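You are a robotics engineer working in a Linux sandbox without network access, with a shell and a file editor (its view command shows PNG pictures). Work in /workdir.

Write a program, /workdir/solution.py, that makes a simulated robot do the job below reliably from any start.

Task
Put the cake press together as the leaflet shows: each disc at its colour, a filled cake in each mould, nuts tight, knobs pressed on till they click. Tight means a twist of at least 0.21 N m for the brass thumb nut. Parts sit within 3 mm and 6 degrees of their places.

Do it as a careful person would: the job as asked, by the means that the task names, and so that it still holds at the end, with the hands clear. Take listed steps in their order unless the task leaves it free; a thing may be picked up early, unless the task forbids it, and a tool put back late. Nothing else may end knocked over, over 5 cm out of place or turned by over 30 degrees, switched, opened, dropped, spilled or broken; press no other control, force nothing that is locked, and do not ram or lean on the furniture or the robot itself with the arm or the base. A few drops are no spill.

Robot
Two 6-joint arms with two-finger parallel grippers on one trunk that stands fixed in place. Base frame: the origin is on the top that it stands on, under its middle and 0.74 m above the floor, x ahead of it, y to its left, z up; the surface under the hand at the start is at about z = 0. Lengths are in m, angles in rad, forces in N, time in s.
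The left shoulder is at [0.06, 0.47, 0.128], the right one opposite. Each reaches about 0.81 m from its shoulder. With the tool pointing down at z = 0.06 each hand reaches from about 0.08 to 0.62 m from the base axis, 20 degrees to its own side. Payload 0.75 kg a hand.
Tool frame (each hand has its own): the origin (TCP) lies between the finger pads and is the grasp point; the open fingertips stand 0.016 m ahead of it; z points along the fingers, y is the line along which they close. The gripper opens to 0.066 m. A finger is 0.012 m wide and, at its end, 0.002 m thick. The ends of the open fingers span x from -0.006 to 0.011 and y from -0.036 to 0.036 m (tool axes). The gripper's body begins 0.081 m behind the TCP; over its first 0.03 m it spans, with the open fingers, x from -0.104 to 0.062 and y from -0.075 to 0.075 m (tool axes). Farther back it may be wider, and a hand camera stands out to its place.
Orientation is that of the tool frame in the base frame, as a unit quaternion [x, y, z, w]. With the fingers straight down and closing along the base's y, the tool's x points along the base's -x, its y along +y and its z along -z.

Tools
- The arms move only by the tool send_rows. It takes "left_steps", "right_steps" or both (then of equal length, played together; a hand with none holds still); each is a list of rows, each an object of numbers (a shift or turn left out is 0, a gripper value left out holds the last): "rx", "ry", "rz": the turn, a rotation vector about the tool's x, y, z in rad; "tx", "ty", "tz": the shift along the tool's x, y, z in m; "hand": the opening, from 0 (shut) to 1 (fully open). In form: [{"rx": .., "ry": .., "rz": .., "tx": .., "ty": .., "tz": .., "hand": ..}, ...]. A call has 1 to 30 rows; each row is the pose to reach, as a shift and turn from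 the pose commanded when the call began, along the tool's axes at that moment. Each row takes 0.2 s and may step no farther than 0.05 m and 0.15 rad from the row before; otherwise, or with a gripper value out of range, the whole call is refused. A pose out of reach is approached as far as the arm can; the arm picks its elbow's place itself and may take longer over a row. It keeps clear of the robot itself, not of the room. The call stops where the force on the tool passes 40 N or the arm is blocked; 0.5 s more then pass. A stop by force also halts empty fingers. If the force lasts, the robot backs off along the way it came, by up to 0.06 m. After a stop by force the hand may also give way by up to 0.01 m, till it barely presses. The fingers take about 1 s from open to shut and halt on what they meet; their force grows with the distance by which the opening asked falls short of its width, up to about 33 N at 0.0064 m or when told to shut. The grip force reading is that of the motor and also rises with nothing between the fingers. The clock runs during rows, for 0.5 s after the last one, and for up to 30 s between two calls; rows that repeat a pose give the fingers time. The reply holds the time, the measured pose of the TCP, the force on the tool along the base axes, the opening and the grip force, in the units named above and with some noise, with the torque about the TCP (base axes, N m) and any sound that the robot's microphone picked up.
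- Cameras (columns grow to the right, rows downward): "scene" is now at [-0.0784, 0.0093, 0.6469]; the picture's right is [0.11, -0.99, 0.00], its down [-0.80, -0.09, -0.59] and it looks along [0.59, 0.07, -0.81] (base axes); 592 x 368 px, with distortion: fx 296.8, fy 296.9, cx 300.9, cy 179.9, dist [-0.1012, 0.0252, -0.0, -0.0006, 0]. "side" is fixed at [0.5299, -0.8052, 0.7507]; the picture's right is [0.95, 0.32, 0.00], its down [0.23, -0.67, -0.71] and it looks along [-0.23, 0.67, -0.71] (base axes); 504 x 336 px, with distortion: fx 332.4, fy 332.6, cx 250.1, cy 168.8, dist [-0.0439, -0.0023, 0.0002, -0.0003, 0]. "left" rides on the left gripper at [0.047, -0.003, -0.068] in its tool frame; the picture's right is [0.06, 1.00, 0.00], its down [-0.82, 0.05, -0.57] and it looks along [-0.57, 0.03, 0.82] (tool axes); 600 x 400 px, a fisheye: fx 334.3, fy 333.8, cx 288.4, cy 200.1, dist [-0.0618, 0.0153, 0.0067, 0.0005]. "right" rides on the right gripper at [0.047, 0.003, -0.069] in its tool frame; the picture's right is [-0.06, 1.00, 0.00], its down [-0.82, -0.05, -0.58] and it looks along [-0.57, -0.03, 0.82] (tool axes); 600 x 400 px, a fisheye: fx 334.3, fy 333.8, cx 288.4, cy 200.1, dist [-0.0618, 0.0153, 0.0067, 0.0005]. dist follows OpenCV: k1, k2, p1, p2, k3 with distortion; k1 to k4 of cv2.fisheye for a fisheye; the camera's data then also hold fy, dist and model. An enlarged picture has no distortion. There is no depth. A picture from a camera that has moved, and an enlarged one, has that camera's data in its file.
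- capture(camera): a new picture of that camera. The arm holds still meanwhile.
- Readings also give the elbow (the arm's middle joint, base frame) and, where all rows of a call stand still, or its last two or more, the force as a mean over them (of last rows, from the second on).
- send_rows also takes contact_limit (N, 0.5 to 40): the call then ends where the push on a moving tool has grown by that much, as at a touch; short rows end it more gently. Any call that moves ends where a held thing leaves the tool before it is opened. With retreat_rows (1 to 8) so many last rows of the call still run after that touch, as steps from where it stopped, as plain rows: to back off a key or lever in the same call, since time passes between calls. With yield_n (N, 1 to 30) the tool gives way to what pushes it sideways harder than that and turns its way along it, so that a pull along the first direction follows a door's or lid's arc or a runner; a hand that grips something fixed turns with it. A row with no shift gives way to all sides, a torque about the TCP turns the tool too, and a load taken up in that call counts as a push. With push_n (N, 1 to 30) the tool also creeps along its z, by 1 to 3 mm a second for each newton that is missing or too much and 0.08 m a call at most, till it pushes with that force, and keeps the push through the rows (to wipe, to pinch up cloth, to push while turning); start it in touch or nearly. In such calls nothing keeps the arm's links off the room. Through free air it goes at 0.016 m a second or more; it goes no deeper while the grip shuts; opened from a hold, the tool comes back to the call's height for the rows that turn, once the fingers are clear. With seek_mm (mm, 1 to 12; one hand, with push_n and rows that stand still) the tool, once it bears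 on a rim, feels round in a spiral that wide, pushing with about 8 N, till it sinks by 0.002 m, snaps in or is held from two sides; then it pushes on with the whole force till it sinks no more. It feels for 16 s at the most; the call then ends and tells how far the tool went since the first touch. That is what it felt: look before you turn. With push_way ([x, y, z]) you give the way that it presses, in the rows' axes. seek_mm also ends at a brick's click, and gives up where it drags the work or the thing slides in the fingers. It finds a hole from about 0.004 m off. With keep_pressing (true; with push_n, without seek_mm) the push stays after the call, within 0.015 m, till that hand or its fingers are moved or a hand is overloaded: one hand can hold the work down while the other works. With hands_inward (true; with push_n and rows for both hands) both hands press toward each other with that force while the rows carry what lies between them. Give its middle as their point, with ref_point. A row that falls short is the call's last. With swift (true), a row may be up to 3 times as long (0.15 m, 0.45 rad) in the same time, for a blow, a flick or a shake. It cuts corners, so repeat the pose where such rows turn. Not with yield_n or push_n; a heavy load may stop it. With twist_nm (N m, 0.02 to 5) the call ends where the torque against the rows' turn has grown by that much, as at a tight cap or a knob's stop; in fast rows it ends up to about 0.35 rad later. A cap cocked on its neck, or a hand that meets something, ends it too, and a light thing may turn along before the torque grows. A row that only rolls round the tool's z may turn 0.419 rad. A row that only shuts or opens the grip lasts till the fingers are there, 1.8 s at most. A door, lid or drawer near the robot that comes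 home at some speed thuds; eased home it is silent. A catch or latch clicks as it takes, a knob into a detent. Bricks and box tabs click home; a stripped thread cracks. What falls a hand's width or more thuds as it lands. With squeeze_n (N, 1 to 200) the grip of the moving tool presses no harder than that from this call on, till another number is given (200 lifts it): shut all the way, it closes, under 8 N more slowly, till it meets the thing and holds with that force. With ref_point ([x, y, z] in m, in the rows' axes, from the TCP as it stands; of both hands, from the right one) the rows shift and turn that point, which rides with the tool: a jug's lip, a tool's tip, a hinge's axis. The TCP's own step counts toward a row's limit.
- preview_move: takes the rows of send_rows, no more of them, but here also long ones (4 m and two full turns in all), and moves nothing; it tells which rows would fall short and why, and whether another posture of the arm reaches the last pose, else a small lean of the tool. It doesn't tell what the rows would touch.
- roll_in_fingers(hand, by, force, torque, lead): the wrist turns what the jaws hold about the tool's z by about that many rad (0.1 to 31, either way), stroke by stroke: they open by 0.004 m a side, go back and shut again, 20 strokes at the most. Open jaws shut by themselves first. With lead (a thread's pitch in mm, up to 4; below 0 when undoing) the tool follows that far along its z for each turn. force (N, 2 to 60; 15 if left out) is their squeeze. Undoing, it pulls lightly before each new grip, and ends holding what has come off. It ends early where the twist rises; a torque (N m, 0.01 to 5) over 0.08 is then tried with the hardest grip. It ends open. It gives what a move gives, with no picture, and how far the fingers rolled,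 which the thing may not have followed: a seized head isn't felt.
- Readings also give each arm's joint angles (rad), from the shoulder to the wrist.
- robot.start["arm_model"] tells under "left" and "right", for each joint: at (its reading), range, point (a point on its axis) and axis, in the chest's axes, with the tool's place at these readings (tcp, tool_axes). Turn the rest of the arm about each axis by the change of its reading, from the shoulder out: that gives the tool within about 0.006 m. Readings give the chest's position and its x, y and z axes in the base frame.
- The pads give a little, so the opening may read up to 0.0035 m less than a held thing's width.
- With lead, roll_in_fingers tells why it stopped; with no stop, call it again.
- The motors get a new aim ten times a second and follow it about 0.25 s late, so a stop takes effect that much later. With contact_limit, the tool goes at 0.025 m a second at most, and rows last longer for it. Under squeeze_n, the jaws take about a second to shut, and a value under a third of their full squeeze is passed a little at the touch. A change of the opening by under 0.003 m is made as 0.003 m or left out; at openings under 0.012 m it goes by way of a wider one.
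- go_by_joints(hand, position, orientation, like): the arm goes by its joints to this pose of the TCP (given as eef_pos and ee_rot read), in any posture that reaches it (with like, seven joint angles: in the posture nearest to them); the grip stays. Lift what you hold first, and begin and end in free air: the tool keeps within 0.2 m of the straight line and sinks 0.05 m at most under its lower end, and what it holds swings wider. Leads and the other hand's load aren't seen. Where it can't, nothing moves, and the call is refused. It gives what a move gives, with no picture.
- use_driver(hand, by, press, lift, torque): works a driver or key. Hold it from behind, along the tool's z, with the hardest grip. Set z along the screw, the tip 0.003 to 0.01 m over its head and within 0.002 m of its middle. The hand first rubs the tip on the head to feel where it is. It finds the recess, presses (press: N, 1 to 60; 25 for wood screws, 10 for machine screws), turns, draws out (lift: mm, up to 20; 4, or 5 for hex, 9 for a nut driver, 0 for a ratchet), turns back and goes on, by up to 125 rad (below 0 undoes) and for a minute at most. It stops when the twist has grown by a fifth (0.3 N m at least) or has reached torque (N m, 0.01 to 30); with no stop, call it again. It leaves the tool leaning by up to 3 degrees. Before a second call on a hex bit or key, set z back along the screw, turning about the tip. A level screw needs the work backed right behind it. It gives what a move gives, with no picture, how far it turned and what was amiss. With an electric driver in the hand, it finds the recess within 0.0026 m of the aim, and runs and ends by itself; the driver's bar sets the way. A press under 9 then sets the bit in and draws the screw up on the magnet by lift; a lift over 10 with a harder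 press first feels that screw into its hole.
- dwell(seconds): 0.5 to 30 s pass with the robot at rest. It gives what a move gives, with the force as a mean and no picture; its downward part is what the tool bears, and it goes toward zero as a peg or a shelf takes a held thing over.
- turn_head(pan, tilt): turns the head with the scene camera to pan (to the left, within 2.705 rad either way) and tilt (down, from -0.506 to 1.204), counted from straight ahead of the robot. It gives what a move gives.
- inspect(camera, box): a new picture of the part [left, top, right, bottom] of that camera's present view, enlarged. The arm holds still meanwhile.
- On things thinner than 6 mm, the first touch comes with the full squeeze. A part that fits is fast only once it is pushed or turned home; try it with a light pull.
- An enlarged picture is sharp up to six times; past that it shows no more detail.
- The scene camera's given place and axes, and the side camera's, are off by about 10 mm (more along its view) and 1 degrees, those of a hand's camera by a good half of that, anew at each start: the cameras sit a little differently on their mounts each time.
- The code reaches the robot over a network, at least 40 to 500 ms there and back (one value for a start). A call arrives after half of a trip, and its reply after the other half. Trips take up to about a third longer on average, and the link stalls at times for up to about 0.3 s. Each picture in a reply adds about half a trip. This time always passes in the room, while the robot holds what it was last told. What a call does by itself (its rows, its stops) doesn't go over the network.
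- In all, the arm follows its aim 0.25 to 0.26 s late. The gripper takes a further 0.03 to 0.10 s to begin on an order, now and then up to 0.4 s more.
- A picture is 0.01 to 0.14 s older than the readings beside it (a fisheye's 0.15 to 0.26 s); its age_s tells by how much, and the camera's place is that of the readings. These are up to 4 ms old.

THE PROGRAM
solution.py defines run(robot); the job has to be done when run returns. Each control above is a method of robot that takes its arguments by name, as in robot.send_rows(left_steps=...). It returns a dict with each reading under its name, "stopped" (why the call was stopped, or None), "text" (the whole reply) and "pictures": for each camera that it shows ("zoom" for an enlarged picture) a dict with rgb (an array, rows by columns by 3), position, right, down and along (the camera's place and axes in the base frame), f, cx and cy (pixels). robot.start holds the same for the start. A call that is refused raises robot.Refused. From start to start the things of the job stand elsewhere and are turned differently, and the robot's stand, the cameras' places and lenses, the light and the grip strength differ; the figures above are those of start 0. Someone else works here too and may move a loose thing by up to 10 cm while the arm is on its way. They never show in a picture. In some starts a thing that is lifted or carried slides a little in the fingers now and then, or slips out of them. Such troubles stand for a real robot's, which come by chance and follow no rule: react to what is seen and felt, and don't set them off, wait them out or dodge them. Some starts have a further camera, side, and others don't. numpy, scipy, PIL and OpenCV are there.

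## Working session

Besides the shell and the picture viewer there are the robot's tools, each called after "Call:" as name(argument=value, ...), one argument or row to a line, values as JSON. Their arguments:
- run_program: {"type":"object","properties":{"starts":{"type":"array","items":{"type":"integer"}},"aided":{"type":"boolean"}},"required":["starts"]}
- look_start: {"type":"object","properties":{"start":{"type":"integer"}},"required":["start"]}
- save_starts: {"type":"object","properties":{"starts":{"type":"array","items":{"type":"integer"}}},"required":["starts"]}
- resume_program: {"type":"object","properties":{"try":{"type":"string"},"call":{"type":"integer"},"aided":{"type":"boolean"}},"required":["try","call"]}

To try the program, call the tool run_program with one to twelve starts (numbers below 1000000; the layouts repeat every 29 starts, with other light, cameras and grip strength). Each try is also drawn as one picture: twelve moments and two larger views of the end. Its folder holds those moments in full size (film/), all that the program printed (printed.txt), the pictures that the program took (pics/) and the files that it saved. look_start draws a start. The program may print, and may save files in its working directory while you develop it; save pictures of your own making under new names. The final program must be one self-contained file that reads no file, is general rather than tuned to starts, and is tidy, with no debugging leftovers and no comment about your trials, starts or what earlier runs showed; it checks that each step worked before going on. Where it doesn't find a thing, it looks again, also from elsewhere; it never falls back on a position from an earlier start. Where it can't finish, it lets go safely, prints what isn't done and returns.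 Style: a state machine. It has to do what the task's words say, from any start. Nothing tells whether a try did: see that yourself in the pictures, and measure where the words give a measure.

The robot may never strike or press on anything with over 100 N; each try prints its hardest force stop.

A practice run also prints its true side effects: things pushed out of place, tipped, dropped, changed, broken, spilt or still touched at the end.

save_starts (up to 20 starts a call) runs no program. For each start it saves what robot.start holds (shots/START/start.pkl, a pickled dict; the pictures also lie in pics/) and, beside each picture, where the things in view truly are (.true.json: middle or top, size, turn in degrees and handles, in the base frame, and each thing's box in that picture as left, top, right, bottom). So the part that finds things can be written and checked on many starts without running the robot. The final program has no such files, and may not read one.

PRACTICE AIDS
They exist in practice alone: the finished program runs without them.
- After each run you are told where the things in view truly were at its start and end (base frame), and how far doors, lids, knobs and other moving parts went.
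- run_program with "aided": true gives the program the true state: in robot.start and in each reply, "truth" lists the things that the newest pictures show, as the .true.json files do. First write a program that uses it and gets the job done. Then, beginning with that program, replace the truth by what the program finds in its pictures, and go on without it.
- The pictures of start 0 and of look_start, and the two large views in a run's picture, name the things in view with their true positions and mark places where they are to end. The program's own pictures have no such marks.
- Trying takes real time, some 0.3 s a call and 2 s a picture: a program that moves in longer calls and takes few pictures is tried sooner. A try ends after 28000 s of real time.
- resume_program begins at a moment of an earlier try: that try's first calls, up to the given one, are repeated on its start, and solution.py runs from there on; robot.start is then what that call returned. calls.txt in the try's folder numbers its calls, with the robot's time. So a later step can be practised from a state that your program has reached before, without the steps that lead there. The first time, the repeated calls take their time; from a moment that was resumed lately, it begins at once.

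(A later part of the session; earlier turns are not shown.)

View /workdir/view/a.png

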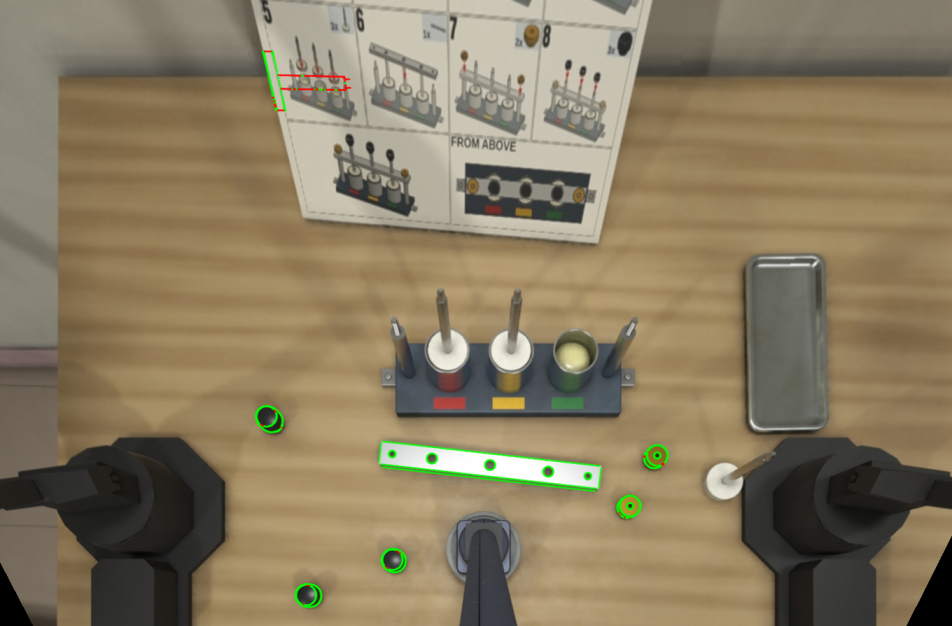

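```bash
cd /workdir; ls; wc -l src/*.py; cat dev/sv.py
```

```text
dev
pics
runs
shots
solution.py
src
src_030
src_037
src_057
src_064
start0
view
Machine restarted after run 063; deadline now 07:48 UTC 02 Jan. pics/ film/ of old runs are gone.
063: rocking centres cakes to <=1 mm. Deleted old ck/ov pkl (16 GB; keep workspace small). 064 = self-contained (src_064) unaided 145-156
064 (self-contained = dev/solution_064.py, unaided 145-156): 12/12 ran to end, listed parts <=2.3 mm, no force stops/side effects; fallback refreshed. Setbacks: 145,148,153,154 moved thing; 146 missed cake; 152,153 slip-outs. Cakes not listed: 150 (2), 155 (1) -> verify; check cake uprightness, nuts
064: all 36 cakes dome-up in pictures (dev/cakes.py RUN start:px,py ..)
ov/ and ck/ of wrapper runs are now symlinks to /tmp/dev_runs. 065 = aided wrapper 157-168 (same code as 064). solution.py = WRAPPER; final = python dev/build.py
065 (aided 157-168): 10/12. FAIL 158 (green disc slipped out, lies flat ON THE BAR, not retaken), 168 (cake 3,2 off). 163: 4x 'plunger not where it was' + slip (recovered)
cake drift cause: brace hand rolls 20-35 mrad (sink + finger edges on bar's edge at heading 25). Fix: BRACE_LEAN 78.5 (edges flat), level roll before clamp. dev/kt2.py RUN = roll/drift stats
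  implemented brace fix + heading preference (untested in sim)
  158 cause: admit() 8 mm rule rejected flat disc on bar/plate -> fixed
    15 src/00_head.py
    65 src/10_geometry.py
   154 src/20_shapes.py
   211 src/25_parts.py
   212 src/30_vision.py
   349 src/35_measure.py
   336 src/40_arm.py
   155 src/50_bench.py
   336 src/60_plan.py
   626 src/70_machine.py
  2459 total
"""sv.py RUN CALL: redo the survey of that checkpoint offline"""
from harness import *
run,n=sys.argv[1],int(sys.argv[2]); A=ckpt(run,'%04d_SURVEY'%n); b=A.bench; R=replies(run)
first=min(k for k in R if k>n and R[k][0]=='inspect'); b.robot=Replay(run,first-1); before=list(b.loose)
plan=b.overview(); b.loose=[p for p in b.loose if (p.match and b.on_plate(p)) or b.confirms(plan,p)]; kept=list(b.loose); b.take_stock(plan)
print('lost',[(p.kind.name,f1(p.centre*1e3)) for p in before if p not in kept])
for p in b.loose:
    if p not in kept: print('new',p.kind.name,f1(p.centre*1e3),'tilt %.0f m %.2f'%(p.tilt/DEG,p.match),[(t['centre'],t['tilt']) for t in R[first][2].get('truth',[]) if p.kind.name in t['name']])
print('complete',b.complete); showplan(plan,b.loose,sc=.7)
```

```bash
cd /workdir; cat src/35_measure.py src/50_bench.py
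```

```text
SURE = 0.7   # a match that leaves no doubt about what is seen
COCKED = 9 * DEG
GOLDEN_ANGLE = 2.39996   # steps of this turn spread evenly round a circle


def visible_edges(thing, view, others):
    """The thing's edges, in the room's frame, that the view shows past the other things."""
    eye = view.camera[:3, 3]
    points, tangents = thing.shape.outline(apply(inverse(thing.frame), eye))
    points, tangents = apply(thing.frame, points), tangents @ thing.frame[:3, :3].T
    seen = view.shows(view.project(points))
    for other in others:
        if other is not thing and seen.any():
            back = inverse(other.frame)
            seen[seen] = ~other.shape.hides(apply(back, eye), apply(back, points[seen]), 1.5 * MM)
    return np.hstack([points, tangents])[seen]


def span(limit, step):
    return np.arange(-round(limit / step), round(limit / step) + 1) * step


def twists(**spans):
    """All twists that combine the given values of x, y, z, rx, ry and rz."""
    values = [spans.get(name, (0,)) for name in ("x", "y", "z", "rx", "ry", "rz")]
    return np.array(list(itertools.product(*values)), float)


def register(things, view, pivot, spread, others=(), trials=None, blur=2.0, tries=1):
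    """The motion that brings the things to where the view shows them.

    They may shift along and turn about the pivot's axes, each by about its spread. The fit
    begins with the trial twists that look most like the picture. Returns the motion, the
    share of the outline that the picture bears out, and the twist's covariance.
    """
    others = [other for other in others if other not in things]
    spread = np.maximum(spread, 1e-7)
    before, back = inverse(view.camera) @ pivot, inverse(pivot)

    def motion(twist):
        return pivot @ nudged(np.eye(4), twist) @ back

    def outline_at(twist):
        moved = [thing.moved(motion(twist)) for thing in things]
        edges = np.vstack([visible_edges(thing, view, moved + others) for thing in moved])
        undo = back @ inverse(motion(twist))
        return Outline(view, apply(undo, edges[:, :3]), edges[:, 3:] @ undo[:3, :3].T,
                       lambda unknowns: before @ nudged(np.eye(4), unknowns))

    starts = [np.zeros(6)]
    if trials is not None:
        outline = outline_at(starts[0]).thinned(200)
        if len(outline.points):
            starts = outline.promising(trials, blur, tries)
    best = np.eye(4), 0.0, np.diag(spread ** 2)
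    roughness = things[0].shape.roughness
    for twist in starts:
        for reaches in ((2.5 * blur, 2 * blur, 1.5 * blur, 3), (3, 2, 2, 1.5)):
            outline = outline_at(twist)
            twist, covariance = fit([outline], twist, spread, np.maximum(reaches, 1.5 * roughness ** 2))
        if len(outline.points) >= 12:
            match = outline.matched(twist, 1.2 * roughness).sum() / (len(outline.points) + 6)
            if match > best[1]:
                best = motion(twist), match, covariance
    return best


def measure(thing, view, spread, others=(), axes=None, **search):
    """The thing where the view shows it; it turns about its own origin."""
    motion, match, _ = register([thing], view, pose(axes, thing.place), spread, others, **search)
    return replace(thing.moved(motion), match=match)


def nut_by_lobes(nut, view, spread, axes=None, **spans):
    """The nut where a view from close by shows its lobes. It is sought over the spans, at any turn."""
    seen = measure(replace(nut, shape=LOBED_NUT), view, (*spread, 0.5), axes=axes,
                   trials=twists(rz=span(12 * DEG, 6 * DEG), **spans), tries=4)
    return replace(seen, shape=nut.shape)


def best_of(sights):
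    return max(sights, key=lambda seen: seen.match)


def shows_pattern(disc, view):
    """Whether the face that a disc turns upward has the fine relief of a pattern."""
    steps = span(0.02, 0.0004)
    grid = np.dstack([*np.meshgrid(steps, steps), np.full((len(steps), len(steps)), 0.006)])
    face = np.log(sample(view.rgb, view.project(disc.centre + grid)).sum(-1) + 10)
    relief = np.abs(cv2.GaussianBlur(face, (0, 0), 1) - cv2.GaussianBlur(face, (0, 0), 3))
    return np.percentile(relief[np.abs(length(grid[..., :2]) - 0.015) < 0.004], 85) > 0.02


def sharpened(part, view):
    """The measured part with what only a view from close by tells: a nut's lobes, and which side of a disc is up."""
    close = view.close_to(part.centre)
    if close and part.kind is NUT:
        return best_of([part, nut_by_lobes(part, view, (0.0005, 0.0005, 0.0005, 0, 0), part.frame[:3, :3])])
    if part.kind is DISC and not part.on_side and part.fallen == (not close or shows_pattern(part, view)):
        return replace(part, frame=part.frame @ pose(rotation([np.pi, 0, 0]), DISC.height * UP))
    return part


def floor_at(x, y, things):
    """The height of the flat surface on which a part would rest at a spot."""
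    return max((z for z in (TRAY_FLOOR, BAR.height, DISC.seat) for thing in things
                if thing.distance([x, y, z - MM]) < 0), default=0)


def best_rest(part, view, others):
    """The part in that of its resting poses on a flat floor near its place which the view bears out best."""
    x, y, _ = part.centre
    shifts, sights = span(0.012, 0.002), []
    for frame in part.kind.resting_poses((x, y, floor_at(x, y, others)), 20):
        guess = replace(part, frame=frame)
        trials = twists(x=shifts, y=shifts, rz=span(7 * DEG * guess.on_side, 7 * DEG))
        motion, match, _ = register([guess], view, upright(x, y), (0.01, 0.01, 0, 0, 0, 0.3 * guess.on_side),
                                    others, trials, blur=2.5, tries=1 if guess.on_side else 3)
        sights.append(replace(guess.moved(motion), match=match))
    return best_of(sights)


def gaps_under(part, shifts, things):
    """How far the part stays from the table and the things after each of the shifts."""
    points = part_balls(part)[:, :3] + np.reshape(shifts, (-1, 1, 3))
    return np.min([points[..., 2], *(thing.distance(points) for thing in things)], (0, 2))


def set_on(part, eye, things):
    """The part, moved along the line of sight till it touches the table or one of the things."""
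    sight = part.centre - eye
    shifts = np.arange(-0.03, 0.06, MM)[:, None] * sight / sight[2]
    sunk = np.maximum(-gaps_under(part, shifts, things), 0)
    return replace(part, frame=shifted(part.frame, shifts[(shifts[:, 2] + 10 * sunk).argmin()]))


def best_slant(part, view, others):
    """The part at whatever slant the view bears out best, as when it leans on one of the others."""
    kind, centre, eye = part.kind, part.centre, view.camera[:3, 3]
    shifts = twists(x=span(0.014, 0.002), y=span(0.014, 0.002))[:, :3] @ view.camera[:3, :3].T
    offsets = view.project(centre + shifts) - view.project(centre)
    blur, guesses = max(2, round(length(offsets[1] - offsets[0]) / 2)), []
    for index, height in enumerate(np.linspace(1, -1, 400)):
        turn = rotation(GOLDEN_ANGLE * index * UP) @ rotation([np.arccos(height), 0, 0])
        guess = replace(part, frame=pose(turn, centre - turn @ kind.middle))
        if view.close_to(centre):
            guess = set_on(guess, eye, others)
        edges = visible_edges(guess, view, ())
        outline = Outline(view, edges[:, :3], edges[:, 3:], inverse).thinned(100)
        if len(edges):
            pixels, normals = outline.drawn(view.camera)
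            scores = view.agreement(pixels + offsets[:, None], normals, blur).mean(1)
            guesses.append(replace(guess, frame=shifted(guess.frame, shifts[scores.argmax()]), match=scores.max()))
    sights = []
    for guess in sorted(guesses, key=lambda guess: -guess.match)[:12]:
        motion, match, _ = register([guess], view, pose(guess.frame[:3, :3], guess.centre),
                                    (0.006, 0.006, 0.006, 0.15, 0.15, 0), others, blur=blur)
        seen = replace(guess.moved(motion), match=match)
        if not view.close_to(centre):
            seen = set_on(seen, eye, others)
        elif abs(gaps_under(seen, 0 * UP, others)[0]) > 0.004:
            seen.match = 0
        sights.append(seen)
    return best_of(sights)


def best_pose(part, view, others):
    """The part as the view shows it: at rest on a flat floor, unless it clearly leans on something near it."""
    plain = view.without_relief() if part.kind is DISC and view.close_to(part.centre) else view
    resting = sharpened(best_rest(part, plain, others), view)
    near = [other for other in others if other.distance(part.centre) < max(part.kind.height, part.kind.width)]
    if resting.match > 0.8 or not near:
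        return resting
    leaning = sharpened(best_slant(part, plain, near), view)
    return leaning if leaning.match > max(resting.match + 0.12, 0.6) else resting


def part_in_fingers(part, view, tool):
    """The held part where the view shows it: as it was grasped, unless it has clearly slid or turned."""
    kind, axes = part.kind, tool[:3, :3]
    if kind is CAKE:
        return measure(part, view, (0.003, 0, 0, 0, 0, 0), axes=axes, trials=twists(x=span(0.004, 0.0005)))
    if kind is NUT:
        side = unit(np.cross(axes[:, 1], part.axis))
        axes = np.c_[side, np.cross(part.axis, side), part.axis]
        sights = [nut_by_lobes(part, view, (0.003, 0.0005, 0, 0, 0), axes, x=span(0.002, 0.0005)),
                  nut_by_lobes(part, view, (0.005, 0.0005, 0.01, 0.01, 0.3), axes,
                               x=span(0.008, 0.001), z=span(0.006, 0.002), ry=span(0.42, 0.07))]
    else:
        yaw = 0.02 * (kind is BAR)
        slides = twists(x=span(0.005, 0.0005), z=np.arange(-0.002, max(kind.height - kind.hold, 0.0145), MM))
        slides[:, 0] -= slides[:, 2] * axes[2, 0]
        sights = [measure(part, view, (0.003, 0.001 * (kind is BAR), 0, 0, 0, yaw), axes=axes),
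                  *(measure(part, view, (0.005, 0.0005, 0.02, 0.005, 0.1, yaw), axes=axes, trials=trials, tries=3)
                    for trials in (None, slides))]
    best = sights[0]
    for count, seen in enumerate(sights[1:], 1):
        if seen.distance(apply(tool, PAD)) < 0 and seen.match > best_of(sights[:count]).match + 0.1:
            best = seen
    return best


def nut_on_stud(nut, seat, view):
    """The nut on the stud of that seat, where the view shows it: straight, unless it clearly hangs askew."""
    nut = replace(nut, frame=upright(*seat[:2, 3], nut.place[2]))
    shifts, tilts = span(0.001, 0.001), span(0.56, 0.07)
    straight = nut_by_lobes(nut, view, (0.001, 0.001, 0.01, 0, 0), x=shifts, y=shifts, z=span(0.005, 0.001))
    if straight.match > SURE:
        return straight
    askew = nut_by_lobes(nut, view, (0.003, 0.003, 0.01, 0.3, 0.3), x=2 * shifts, y=2 * shifts, z=3 * shifts,
                         rx=tilts, ry=tilts)
    return askew if askew.tilt > COCKED and askew.match > straight.match + 0.08 else straight


def cake_in(mould, view):
    """The cake that lies in the mould, where the view shows it, or None if the mould is empty."""
    cake = Thing(SUNK_CAKE, upright(*mould.place[:2], CAKE.seat), CAKE)
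    colour = colour_at(view, apply(cake.frame, Shape().circle(12, 24).points))
    if colour.max() < 0.25 or hue_gap(colour, PASTRY) > 0.09:
        return None
    return measure(cake, view.unshaded(), (0.003, 0.003, 0, 0, 0, 0), [Thing(MOULD_MOUTH, mould.frame)],
                   trials=twists(x=span(0.004, 0.001), y=span(0.004, 0.001)))


def colour_at(view, points):
    """The median colour at points of the room, with the table's wood as the measure."""
    pixels = view.project(np.reshape(points, (1, -1, 3)))
    return np.median(sample(view.rgb, pixels)[0], 0) * view.gain


def hue_gap(colour, other):
    """The angle between two colours, whatever their brightness."""
    return float(np.arccos(np.clip(unit(np.add(colour, 0.02)) @ unit(np.add(other, 0.02)), -1, 1)))


def colour_of(part, view):
    radius, height = (0.018, 0.012) if part.kind is BAR else part.kind.ring
    if part.fallen:
        height = part.kind.middle[2]
    return colour_at(view, apply(part.frame, Shape().circle(0.65 * radius / MM, height / MM).points))


def colour_suits(kind, colour):
    """Whether a part of this kind can have that colour."""
    bright = colour.max()
    glints = bright > 0.95
    return {DISC: bright > 0.25 and colour.min() < 0.7 * bright and hue_gap(colour, WOOD) > 0.15,
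            MOULD: 0.1 < bright < 0.75 and hue_gap(colour, WOOD) < 0.25,
            CAKE: bright > 0.5 and hue_gap(colour, PASTRY) < 0.08,
            PLUNGER: bright > 0.65 and hue_gap(colour, (1, 0.95, 0.86)) < 0.1,
            BAR: bright > 0.35 and hue_gap(colour, (1, 0.96, 0.9)) < 0.12,
            NUT: bright > 0.25 and hue_gap(colour, (0.8, 0.67, 0.27)) < 0.2 + 0.1 * glints
            and (glints or hue_gap(colour, WOOD) > 0.08),
            KNOB: bright < 0.45 and hue_gap(colour, (1, 0.95, 0.88)) < 0.15}[kind]


def from_above(views):
    """The table as views from one eye show it, redrawn at a millimetre a pixel."""
    eye = views[0].camera[:3, 3]
    low, high = TABLE[0] - 0.03, TABLE[1] + 0.05
    xs, ys = (np.arange(high[axis], low[axis], -MM) for axis in (0, 1))
    grid = np.dstack([*np.meshgrid(xs, ys, indexing="ij"), np.zeros((len(xs), len(ys)))])
    rgb, depth = np.zeros(grid.shape, np.float32), np.zeros(grid.shape[:2])
    for view in views:
        pixels = view.project(grid)
        inside = np.minimum(pixels, view.size - 1 - pixels).min(-1) * view.shows(pixels, 1)
        better = inside > depth
        rgb[better], depth[better] = sample(view.rgb, pixels)[better], inside[better]
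    plan = View({"rgb": rgb, "f": eye[2] / MM, "position": eye,
                 "cx": (high[1] - eye[1]) / MM, "cy": (high[0] - eye[0]) / MM,
                 "right": (0, -1, 0), "down": (-1, 0, 0), "along": (0, 0, -1)}, blur=0.3)
    plan.blocked = cv2.dilate(np.uint8(depth <= 0), np.ones((5, 5))) > 0
    return plan


def ring_centres(plan, radius, height, count):
    """Where the table from above looks most like a circle of that radius and height."""
    eye = plan.camera[:3, 3]
    size = radius / MM * eye[2] / (eye[2] - height)
    x, y = np.meshgrid(*[span(size + 6, 1)] * 2)
    band = np.exp(-0.5 * ((np.hypot(x, y) - size) / 2) ** 2)
    angle = 2 * np.arctan2(y, x)
    score = sum(cv2.filter2D(plan.directions(1.0)[..., index], -1, band * wave(angle))
                for index, wave in enumerate((np.cos, np.sin)))
    rows, columns = np.nonzero((score == cv2.dilate(score, np.ones((7, 7)))) & (score > 0))
    best = np.argsort(-score[rows, columns])[:count]
    return plan.on_level(np.c_[columns[best], rows[best]], height)


def on_table(places, margin=0.0):
    places = np.asarray(places)[..., :2]
    return ((TABLE[0] + margin < places) & (places < TABLE[1] - margin)).all(-1)


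def unexplained(plan, mask, things):
    """What of a mask lies on the table and is not covered by one of the things."""
    rows, columns = np.nonzero(mask & ~plan.blocked)
    points = plan.on_level(np.c_[columns, rows], 0)
    free = on_table(points + (0.02, 0, 0), 0.04)
    for thing in things:
        back = inverse(thing.frame)
        free[free] = ~thing.shape.hides(apply(back, plan.camera[:3, 3]), apply(back, points[free]), 0.004)
    mask = np.zeros_like(mask)
    mask[rows[free], columns[free]] = True
    return mask


def strange_spots(plan, things, count=8):
    """Where the plan shows something on the table that is neither bare wood nor one of the things."""
    not_wood = unit(plan.rgb * plan.gain + 0.02) @ unit(WOOD + 0.02) < np.cos(0.09)
    cover = np.float32(unexplained(plan, not_wood, things) | not_wood & plan.changed)
    cover = cv2.GaussianBlur(cover, (0, 0), 10) - cv2.GaussianBlur(cover, (0, 0), 30)
    rows, columns = np.nonzero((cover == cv2.dilate(cover, np.ones((21, 21)))) & (cover > 0.2))
    best = np.argsort(-cover[rows, columns])[:count]
    return plan.on_level(np.c_[columns[best], rows[best]], 0.018)


def recognised(part, plan):
    """Whether the part's outline and colour are good enough for its kind. Notes its colour."""
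    part.colour = colour_of(part, plan)
    shades = (1, 0.6) if part.on_side else (1,)
    return part.match > 0.45 and any(colour_suits(part.kind, part.colour / shade) for shade in shades)


def find_upright(plan, kind, fixtures):
    """What looks like parts of a kind that stand on the table or on one of the fixtures."""
    radius, height = kind.ring
    floor = TRAY_FLOOR * (kind is CAKE and all(thing.shape is not TRAY for thing in fixtures))
    trials = twists(x=span(0.008, 0.002), y=span(0.008, 0.002))
    if kind is BAR:
        trials = twists(rz=span(np.pi / 2, 0.5 * DEG))
    found = []
    for x, y, _ in ring_centres(plan, radius, floor + height, 200):
        part = Thing(kind.shape, upright(x, y, floor or floor_at(x, y, fixtures)), kind)
        known = any(other.match > SURE and other.distance(part.place + 0.006 * UP) < 0 for other in found)
        if not known and on_table(part.place) and colour_suits(kind, colour_of(part, plan)):
            part = measure(part, plan, (0.01, 0.01, 0, 0, 0, 3 * (kind is BAR)), fixtures, trials=trials, tries=3)
            if recognised(part, plan):
                found.append(part)
    return found


def find_strays(plan, kinds, things):
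    """What looks like parts of these kinds, however they lie, where the known things don't explain the plan."""
    parts = [best_pose(Thing(kind.shape, pose(place=spot - kind.middle), kind), plan, things)
             for spot in strange_spots(plan, things) for kind in kinds]
    return [part for part in parts if recognised(part, plan)]


# ---------------------------------------------------------------------------
# What stands where on the table
# ---------------------------------------------------------------------------

class Bench:
    """The plate, the fixtures and the parts, as last seen."""

    def __init__(self, robot):
        self.robot = robot
        self.stand = Thing(STAND, np.eye(4))
        self.plate = None
        self.marks = []
        self.furniture = [self.stand, Thing(MAST, MAST_POSE), Thing(WALL, np.eye(4))]
        self.loose = []
        self.seated = {}
        self.ghosts = []   # what looked like parts, but was not there at a closer look
        self.head_error = np.eye(4)
        self.first_levels = None   # the first overview, to tell what has changed since

    @property
    def fixtures(self):
        return [*self.furniture, self.plate, *self.seated.values()]

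    @property
    def things(self):
        return self.fixtures + self.loose

    @property
    def complete(self):
        return not any(self.missing(kind) for kind in KINDS)

    def all_but(self, *excepted):
        return [thing for thing in self.things if thing not in excepted]

    def seat_of(self, kind, index):
        return self.plate.frame @ upright(0, kind.places[index] * MM, kind.seat)

    def strays(self, part, index):
        """How far the foot and the top of a part stand beside the axis of its seat."""
        return apply(part.frame, [0 * UP, part.kind.height * UP])[:, :2] - self.seat_of(part.kind, index)[:2, 3]

    def on_plate(self, part):
        return self.plate.distance(part.place * (1, 1, 0) + 0.005 * UP) < 0

    def missing(self, kind):
        """How many parts of a kind are neither in place nor known to lie on the table."""
        return len(kind.places) - sum(thing.kind is kind for thing in self.things)

    def enlarged(self, box):
        view = View(self.robot.inspect(camera="scene", box=[int(edge) for edge in box])["pictures"]["zoom"])
        view.camera = self.head_error @ view.given
        return view

    def overview(self):
        """The table from above, pieced together from enlarged pictures of the head's camera."""
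        size = View(self.robot.start["pictures"]["scene"]).size
        corners = [np.array(corner) * size * 0.317 for corner in itertools.product(range(3), repeat=2)]
        tiles = [self.enlarged([*corner, *(corner + 0.365 * size)]) for corner in corners]
        if self.plate is None:
            self.find_plate(from_above(tiles))
            for tile in tiles:
                tile.camera = self.head_error @ tile.given
        plan = from_above(tiles)
        levels = np.log(plan.rgb * plan.gain + 0.05)
        if self.first_levels is None:
            self.first_levels = levels
        plan.changed = unexplained(plan, length(levels - self.first_levels) > 0.6, self.seated.values())
        return plan

    def find_plate(self, plan):
        """Finds the plate and, by it and the feet of the arms, how the head's camera truly sits."""
        shifts = span(0.045, 0.003)
        trials = twists(x=shifts, y=shifts, z=span(0.024, 0.008), rz=span(3 * DEG, DEG))
        motion, match, _ = register([self.stand], plan, upright(0.06, 0), (0.03, 0.03, 0.02, 0, 0, 0.03),
                                    trials=trials, blur=3)
        camera = inverse(motion) @ plan.camera

        bluish = (plan.rgb * plan.gain) @ (-1, 0, 1) > 0
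        cover = cv2.blur(np.float32(bluish & ~plan.blocked), (320, 100))
        row, column = np.unravel_index(cover.argmax(), cover.shape)
        x, y, _ = plan.on_level([column, row], 0.016)[0]
        shifts = span(0.03, 0.003)
        trials = twists(x=shifts, y=shifts, rz=span(20 * DEG, DEG))
        plate = measure(Thing(PLATE, upright(x + 0.007, y)), plan, (0.03, 0.03, 0.02, 0.03, 0.03, 0.3),
                        trials=trials, blur=3, tries=3)
        if min(match, plate.match) < 0.3:
            raise Setback("the base plate was not found")

        x, y, _ = apply(inverse(motion), plate.place)
        placings = ((self.stand.moved(motion), lambda twist: inverse(nudged(camera, twist[:6]))),
                    (plate, lambda twist: inverse(nudged(camera, twist[:6]))
                     @ upright(x + twist[6], y + twist[7], 0, twist[8])))
        outlines, pixels = [], []
        for thing, placing in placings:
            edges = visible_edges(thing, plan, ())
            pixels.append(plan.project(edges[:, :3]))
            outlines.append(Outline(plan, apply(inverse(thing.frame), edges[:, :3]),
                                    edges[:, 3:] @ thing.frame[:3, :3], placing))
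        spread = np.array([0.03] * 8 + [1.0])
        twist = least_squares(lambda twist: np.concatenate(
            [(outline.pixels(twist) - seen).ravel() for outline, seen in zip(outlines, pixels)]
            + [twist / spread]), np.zeros(9)).x
        twist, _ = fit(outlines, twist, spread, (5, 4, 3, 3, 2, 2, 1.5))
        self.head_error = nudged(camera, twist[:6]) @ inverse(plan.camera)
        self.plate = Thing(PLATE, upright(x + twist[6], y + twist[7], 0, twist[8]))

    def read_marks(self, plan):
        patches = [[(MARK_X, y + aside, 16) for aside in range(-12, 13, 4)] for y in STATIONS]
        self.marks = [colour_at(plan, apply(self.plate.frame, np.array(patch) * MM)) for patch in patches]

    def find_leaflet(self, plan):
        """The leaflet is the largest pale patch behind the plate; its lower edge is on the table."""
        colours = plan.rgb * plan.gain
        pale = (colours[..., 2] > 0.78 * colours[..., 1]) & (colours[..., 1] > 0.5)
        pale = cv2.morphologyEx(np.uint8(pale), cv2.MORPH_CLOSE, np.ones((5, 5)))
        xs, ys = np.arange(self.plate.place[0] + 0.08, TABLE[1, 0], MM), np.arange(*TABLE[:, 1], MM)
        grid = np.dstack([*np.meshgrid(xs, ys, indexing="ij"), np.zeros((len(xs), len(ys)))])
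        cover = cv2.blur(sample(np.float32(pale), plan.project(grid)), (420, 1))
        rows = np.nonzero(cover.max(1) > 0.9)[0]
        if len(rows):
            middle = ys[cover[rows[0]:rows[0] + 10].sum(0).argmax()]
            frame = pose(rotation([0, LEAFLET_LEAN, 0]), [xs[rows[0]], middle, 0])
            self.furniture.append(Thing(LEAFLET, frame))

    def find_tray(self):
        """The tray lies under the row of cakes."""
        cakes = np.array([part.place[:2] for part in self.loose if part.kind is CAKE])
        if len(cakes) == len(CAKE.places):
            way = np.linalg.svd(cakes - cakes.mean(0))[2][0]
            self.furniture.append(Thing(TRAY, upright(*cakes.mean(0), 0, np.arctan2(way[1], way[0]))))

    def confirms(self, plan, part):
        """Whether the plan shows the part where it is thought to be."""
        seen = measure(part, plan, (0.002, 0.002, 0, 0, 0, 0), self.things)
        return seen.match > 0.5 and length(seen.place - part.place) < 0.003

    def admit(self, found):
        """Adds found parts that are missing and that stand apart from all else, the best matches first."""
        for part in sorted(found, key=lambda part: -part.match):
            room = min(0.008, 0.7 * part.kind.middle[2])
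            free = all(thing.distance(part.centre) > room for thing in self.things if thing.shape is not TRAY)
            haunted = any(ghost.kind is part.kind and length(ghost.centre - part.centre) < 0.02
                          and part.match < SURE for ghost in self.ghosts)
            if free and not haunted and self.missing(part.kind):
                self.loose.append(part)

    def take_stock(self, plan):
        """Adds what the plan shows of the missing parts."""
        floors = self.fixtures + [part for part in self.loose if part.kind is BAR]
        found = [part for kind in filter(self.missing, KINDS) for part in find_upright(plan, kind, floors)]
        self.admit(part for part in found if part.match > SURE)
        if not self.complete:
            self.admit(found + find_strays(plan, list(filter(self.missing, KINDS)), self.things))
```

```bash
cd /workdir; cat src/70_machine.py | sed -n 1,260p
```

```text
# ---------------------------------------------------------------------------
# The state machine
# ---------------------------------------------------------------------------

State = Enum("State", """
    CLEAR_VIEW SURVEY CALIBRATE SEARCH
    CHOOSE APPROACH GRASP CARRY ALIGN ENTER LOWER SET_DOWN RELEASE VERIFY CENTRE ACCEPT
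    SINK_CAKE VIEW_CAKE VERIFY_CAKE LEVEL_CAKE CENTRE_CAKE
    SCREW TIGHTEN
    BRACE_ROD PRESS
    INSPECT RECOVER GIVE_UP DONE
""")

HEAD_TILT = 1.09
# Where a hand looks at the plate from to learn its geometry: x, y to its own side, z, pitch, roll.
LOOKOUTS = ((0.28, 0.36, 0.26, 0.0, 0.0), (0.43, 0.30, 0.21, 0.0, 0.25), (0.45, 0.14, 0.20, 0.2, 0.0),
            (0.30, 0.17, 0.27, 0.3, -0.25), (0.14, 0.24, 0.20, 0.0, 0.2), (0.16, 0.06, 0.23, 0.2, -0.2),
            (0.20, -0.03, 0.19, 0.0, 0.0))
JOBS = [(kind, index) for kind in KINDS for index in range(len(kind.places))]
PATIENCE = 8            # setbacks with one part before giving up
NUDGES = 5              # tries to centre a part that has play
PITCH = 0.00125
WRIST_FRICTION = 0.06   # N m of the torque reading that do not reach the nut
TIGHT = 0.21
AIMED_TORQUE = 0.27


def park_pose(arm):
    return pose(DOWNWARD, (0.28, 0.5 * arm.side, 0.288))


class Assembly:
    """Each state is the method of its name, and returns the next state."""

    def __init__(self, robot):
        self.robot = robot
        self.bench = Bench(robot)
        self.arms = [Arm(robot, hand) for hand in SHOULDERS]
        self.arm = None        # the arm at work; the other one is parked, or braces a rod
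        self.job = None        # the kind of part and the index of the place that is being filled
        self.transfer = None
        self.stance = None
        self.grasped = None    # the held part as it sat when the fingers closed
        self.brace = None
        self.tight = False
        self.setbacks = Counter()   # for each job
        self.failures = Counter()   # for each grip, in the present job
        self.nudges = 0
        self.state = State.CLEAR_VIEW

    def step(self):
        try:
            self.state = getattr(self, self.state.name.lower())()
        except self.troubles as trouble:
            print(f"Setback in {self.state.name}: {trouble}")
            self.setbacks[self.job] += 1
            if self.transfer:
                self.failures[self.transfer.grip, self.transfer.pick.arm] += 1
            self.state = State.RECOVER if self.setbacks[self.job] < PATIENCE + 3 else State.GIVE_UP

    # -- Helpers -------------------------------------------------------------

    @property
    def troubles(self):
        """What may end a step early: a failed check, a refused call or a fit that breaks down."""
        return Setback, self.robot.Refused, ValueError

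    @property
    def fastened(self):
        return self.arm.clicked if self.job[0] is KNOB else self.tight

    def nudge(self, complaint):
        """Counts one more small correction; too many of them are a setback."""
        self.nudges = (self.nudges + 1) % (NUDGES + 1)
        if not self.nudges:
            raise Setback(complaint)

    def travel(self, arm, goal, legs=3):
        """Takes the tool up, across and down to the goal, or so many legs of that way."""
        hands = [Thing(GRIPPER, other.tool) for other in self.arms if other is not arm]
        arm.relax()
        arm.follow(np.vstack(plan_way(arm, goal, self.bench.things + hands)[:legs]))

    def use(self, arm):
        """Parks the arm at work, unless it is this one."""
        if self.arm not in (arm, None):
            self.travel(self.arm, park_pose(self.arm))
        self.arm = arm

    def lookouts(self):
        """Takes the arm at work round the plate, and yields a picture from each side."""
        arm = self.arm
        for x, y, z, pitch, roll in LOOKOUTS:
            place = np.array([x, y * arm.side, z])
            way = self.bench.plate.place - place
            turn = Rotation.from_euler("ZYX", (np.arctan2(way[1], way[0]), pitch, roll * arm.side))
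            self.travel(arm, pose(turn.as_matrix() @ DOWNWARD, place))
            yield arm.look()

    def find_part(self):
        """Measures the part that is to be taken and moves the stance with it. Tells whether it rests as thought."""
        part, long = self.transfer.part, self.transfer.part.kind is BAR
        view, others = self.arm.look(), self.bench.all_but(part)
        trials = twists(x=span(0.008, 0.001), y=span(0.008, 0.001), rz=span(8 * DEG * part.on_side, 4 * DEG))
        if long:
            trials = twists(x=span(0.008, 0.001), y=span(0.12, 0.002), rz=span(3 * DEG, DEG))
        seen = measure(part, view, (0.01, 0.01 + 0.1 * long, 0.0005, 0, 0, 0.1 * (long or part.on_side)), others,
                       rotation(yaw_of(part.frame) * UP), trials=trials, tries=3)
        seen = sharpened(seen, view)
        if seen.match < SURE and part.kind.rests:
            turned = best_pose(part, view, others)
            if turned.match > max(seen.match + 0.08, 0.5):
                seen = turned
        if seen.match < 0.4 or length(seen.centre - part.centre) > 0.015:
            self.bench.loose.remove(part)
            self.bench.ghosts.append(part)
            raise Setback(f"the {part.kind.name} is not where it was")
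        turn = difference(seen.frame, part.frame)[3:] if long else np.cross(part.axis, seen.axis)
        as_thought = seen.axis @ part.axis > 0.98 and abs(seen.centre[2] - part.centre[2]) < 0.003
        frame = nudged(part.frame, np.r_[seen.place - part.place, turn]) if as_thought else seen.frame
        self.stance = replace(self.stance, way=frame @ inverse(part.frame) @ self.stance.way)
        part.frame = frame
        return as_thought

    def find_held(self, view):
        """Measures how the part sits in the fingers. Tells whether it was made out."""
        arm, kind, tool = self.arm, self.arm.held.kind, self.arm.tool
        if arm.empty:
            raise Setback(f"the {kind.name} has slipped out of the fingers")
        part = part_in_fingers(self.grasped.moved(tool), view, tool)
        if part.match > 0.4 and arm.grips(self.transfer.grip.width):
            arm.held = part.moved(inverse(tool))
            return True
        if self.transfer.final:
            raise Setback(f"the {kind.name} is not in the fingers as it was")
        return False

    def tool_over(self, seat, height):
        """The tool's pose that holds the part at a height over its seat, turned as it is to rest there."""
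        yaw = yaw_of(inverse(seat) @ self.arm.tool @ self.arm.held.frame)
        if self.arm.held.kind is BAR:
            yaw = np.pi * round(yaw / np.pi)
        return shifted(seat, height * UP) @ upright(0, 0, 0, yaw) @ inverse(self.arm.held.frame)

    def receiver(self):
        """The seated part that the held one has to go onto, if there is one."""
        kind, index = self.job
        below = {MOULD: DISC, CAKE: MOULD, PLUNGER: MOULD}.get(kind)
        return self.bench.seated.get((below, index)) if self.transfer.final else None

    def find_receiver(self, view):
        receiver = self.receiver()
        if receiver:
            others = self.bench.fixtures + ([self.arm.held.moved(self.arm.tool)] if self.arm.held else [])
            seen = measure(receiver, view, (0.001, 0.001, 0, 0, 0, 0), others,
                           trials=twists(x=span(0.002, 0.0005), y=span(0.002, 0.0005)))
            if seen.match > 0.6 and length(seen.place[:2] - self.transfer.goal[:2, 3]) < 0.003:
                receiver.frame = seen.frame

    def aim_point(self):
        """Where the held part has to go."""
        goal, receiver = self.transfer.goal.copy(), self.receiver()
        if receiver:
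            goal[:2, 3] = receiver.place[:2]
        if self.job[0] is BAR and self.transfer.final:
            rods = [self.bench.strays(self.bench.seated[PLUNGER, index], index)[1] for index in range(len(STATIONS))]
            goal[:2, 3] += (np.min(rods, 0) + np.max(rods, 0)) / 2
        if self.brace:
            clamp = self.brace.arm.tool
            goal[:3, 3] = apply(clamp, apply(inverse(clamp), goal[:3, 3]) * (1, 0, 1))
        return goal

    def fingertips_at(self, place):
        """The tool's pose, turned as in the present stance, that has the fingertips at a place."""
        return pose(self.stance.tool[:3, :3], place) @ pose(place=-TIP_MIDDLE)

    def hand_over(self):
        """Notes that the held part now rests where it is."""
        part = self.transfer.part = replace(self.arm.held.moved(self.arm.tool), shape=self.arm.held.kind.shape)
        self.bench.loose.append(part)
        self.arm.held = None

    def regrip_nut(self, forward=0.0):
        """Lets go of the nut, rolls the wrist back and centres on it. Returns its height over its seat."""
        arm, nut, seat = self.arm, self.transfer.part, self.transfer.goal
        arm.open(NUT.width + 0.01)
        arm.roll(arm.limits[0, 5] + 0.03 - arm.joints[5], 0.4)
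        seen = nut_on_stud(nut, seat, arm.look())
        if seen.match < 0.45:
            nut.match = 0
            raise Setback("the nut is not seen on its stud")
        nut.frame = seen.frame
        if nut.tilt > COCKED:
            raise Setback("the nut hangs askew on its stud")
        arm.settle(upright(*nut.place, yaw_of(arm.tool) + np.pi) @ upright(forward, 0) @ Grip(NUT).tool, 0.8 * MM, 3)
        return nut.place[2] - seat[2, 3]

    def withdraw_brace(self):
        if self.brace:
            arm = self.brace.arm
            arm.open(self.brace.opening)
            self.travel(self.arm, park_pose(self.arm))
            arm.relax()
            if length(difference(arm.tool, self.brace.tool)[:3]) < 0.03:
                arm.follow(arm.joints_for(self.brace.way[1:]))
            self.travel(arm, park_pose(arm))
            self.brace = None

    def find_placed(self):
        """The part that has just been set down, as the best of up to three pictures shows it."""
        arm, part, goal, final = self.arm, self.transfer.part, self.transfer.goal, self.transfer.final
        kind = part.kind
        perch = kind.perch * (final and not self.fastened)
        tilt = 0.02 * (kind in (PLUNGER, BAR))
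        spread = (0.003, 0.003, 0.002 * final, tilt, tilt, 0.02 * (kind is BAR or part.on_side))
        trials = twists(x=span(0.005, 0.001), y=span(0.005, 0.001), z=span(perch / 2, 0.001))
        part.frame = pose(goal[:3, :3], (*part.place[:2], goal[2, 3] + perch / 2))
        sights = []
        while len(sights) < 3:
            if sights:
                arm.follow(climb(arm, arm.tool, arm.tool[2, 3] + 0.02))
            sights.append(measure(part, arm.look(), spread, self.bench.things, trials=trials, tries=3))
            if sights[-1].match > 0.55 and sights[-1].place[2] < goal[2, 3] + perch + 0.002:
                return sights[-1]
        return best_of(sights)

    # -- States --------------------------------------------------------------

    def clear_view(self):
        for arm in self.arms:
            arm.read(self.robot.go_by_joints(hand=arm.hand, position=park_pose(arm)[:3, 3].tolist(),
                                             orientation=[0, 1, 0, 0]))
        self.robot.turn_head(pan=0.0, tilt=HEAD_TILT)
        return State.SURVEY

    def survey(self):
        bench = self.bench
        first = bench.plate is None
        self.use(None)
        plan = bench.overview()
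        bench.loose = [part for part in bench.loose
                       if (part.match and bench.on_plate(part)) or bench.confirms(plan, part)]
        if first:
            bench.read_marks(plan)
            bench.find_leaflet(plan)
        bench.take_stock(plan)
        if first:
            bench.find_tray()
        return State.CALIBRATE

    def calibrate(self):
        for arm in self.arms[::-1]:
            if len(arm.geometry.sightings) >= 5:
                continue
            self.use(arm)
            pictures = []
            for opening in (0.02, FULL_OPENING):
                arm.open(opening)
```

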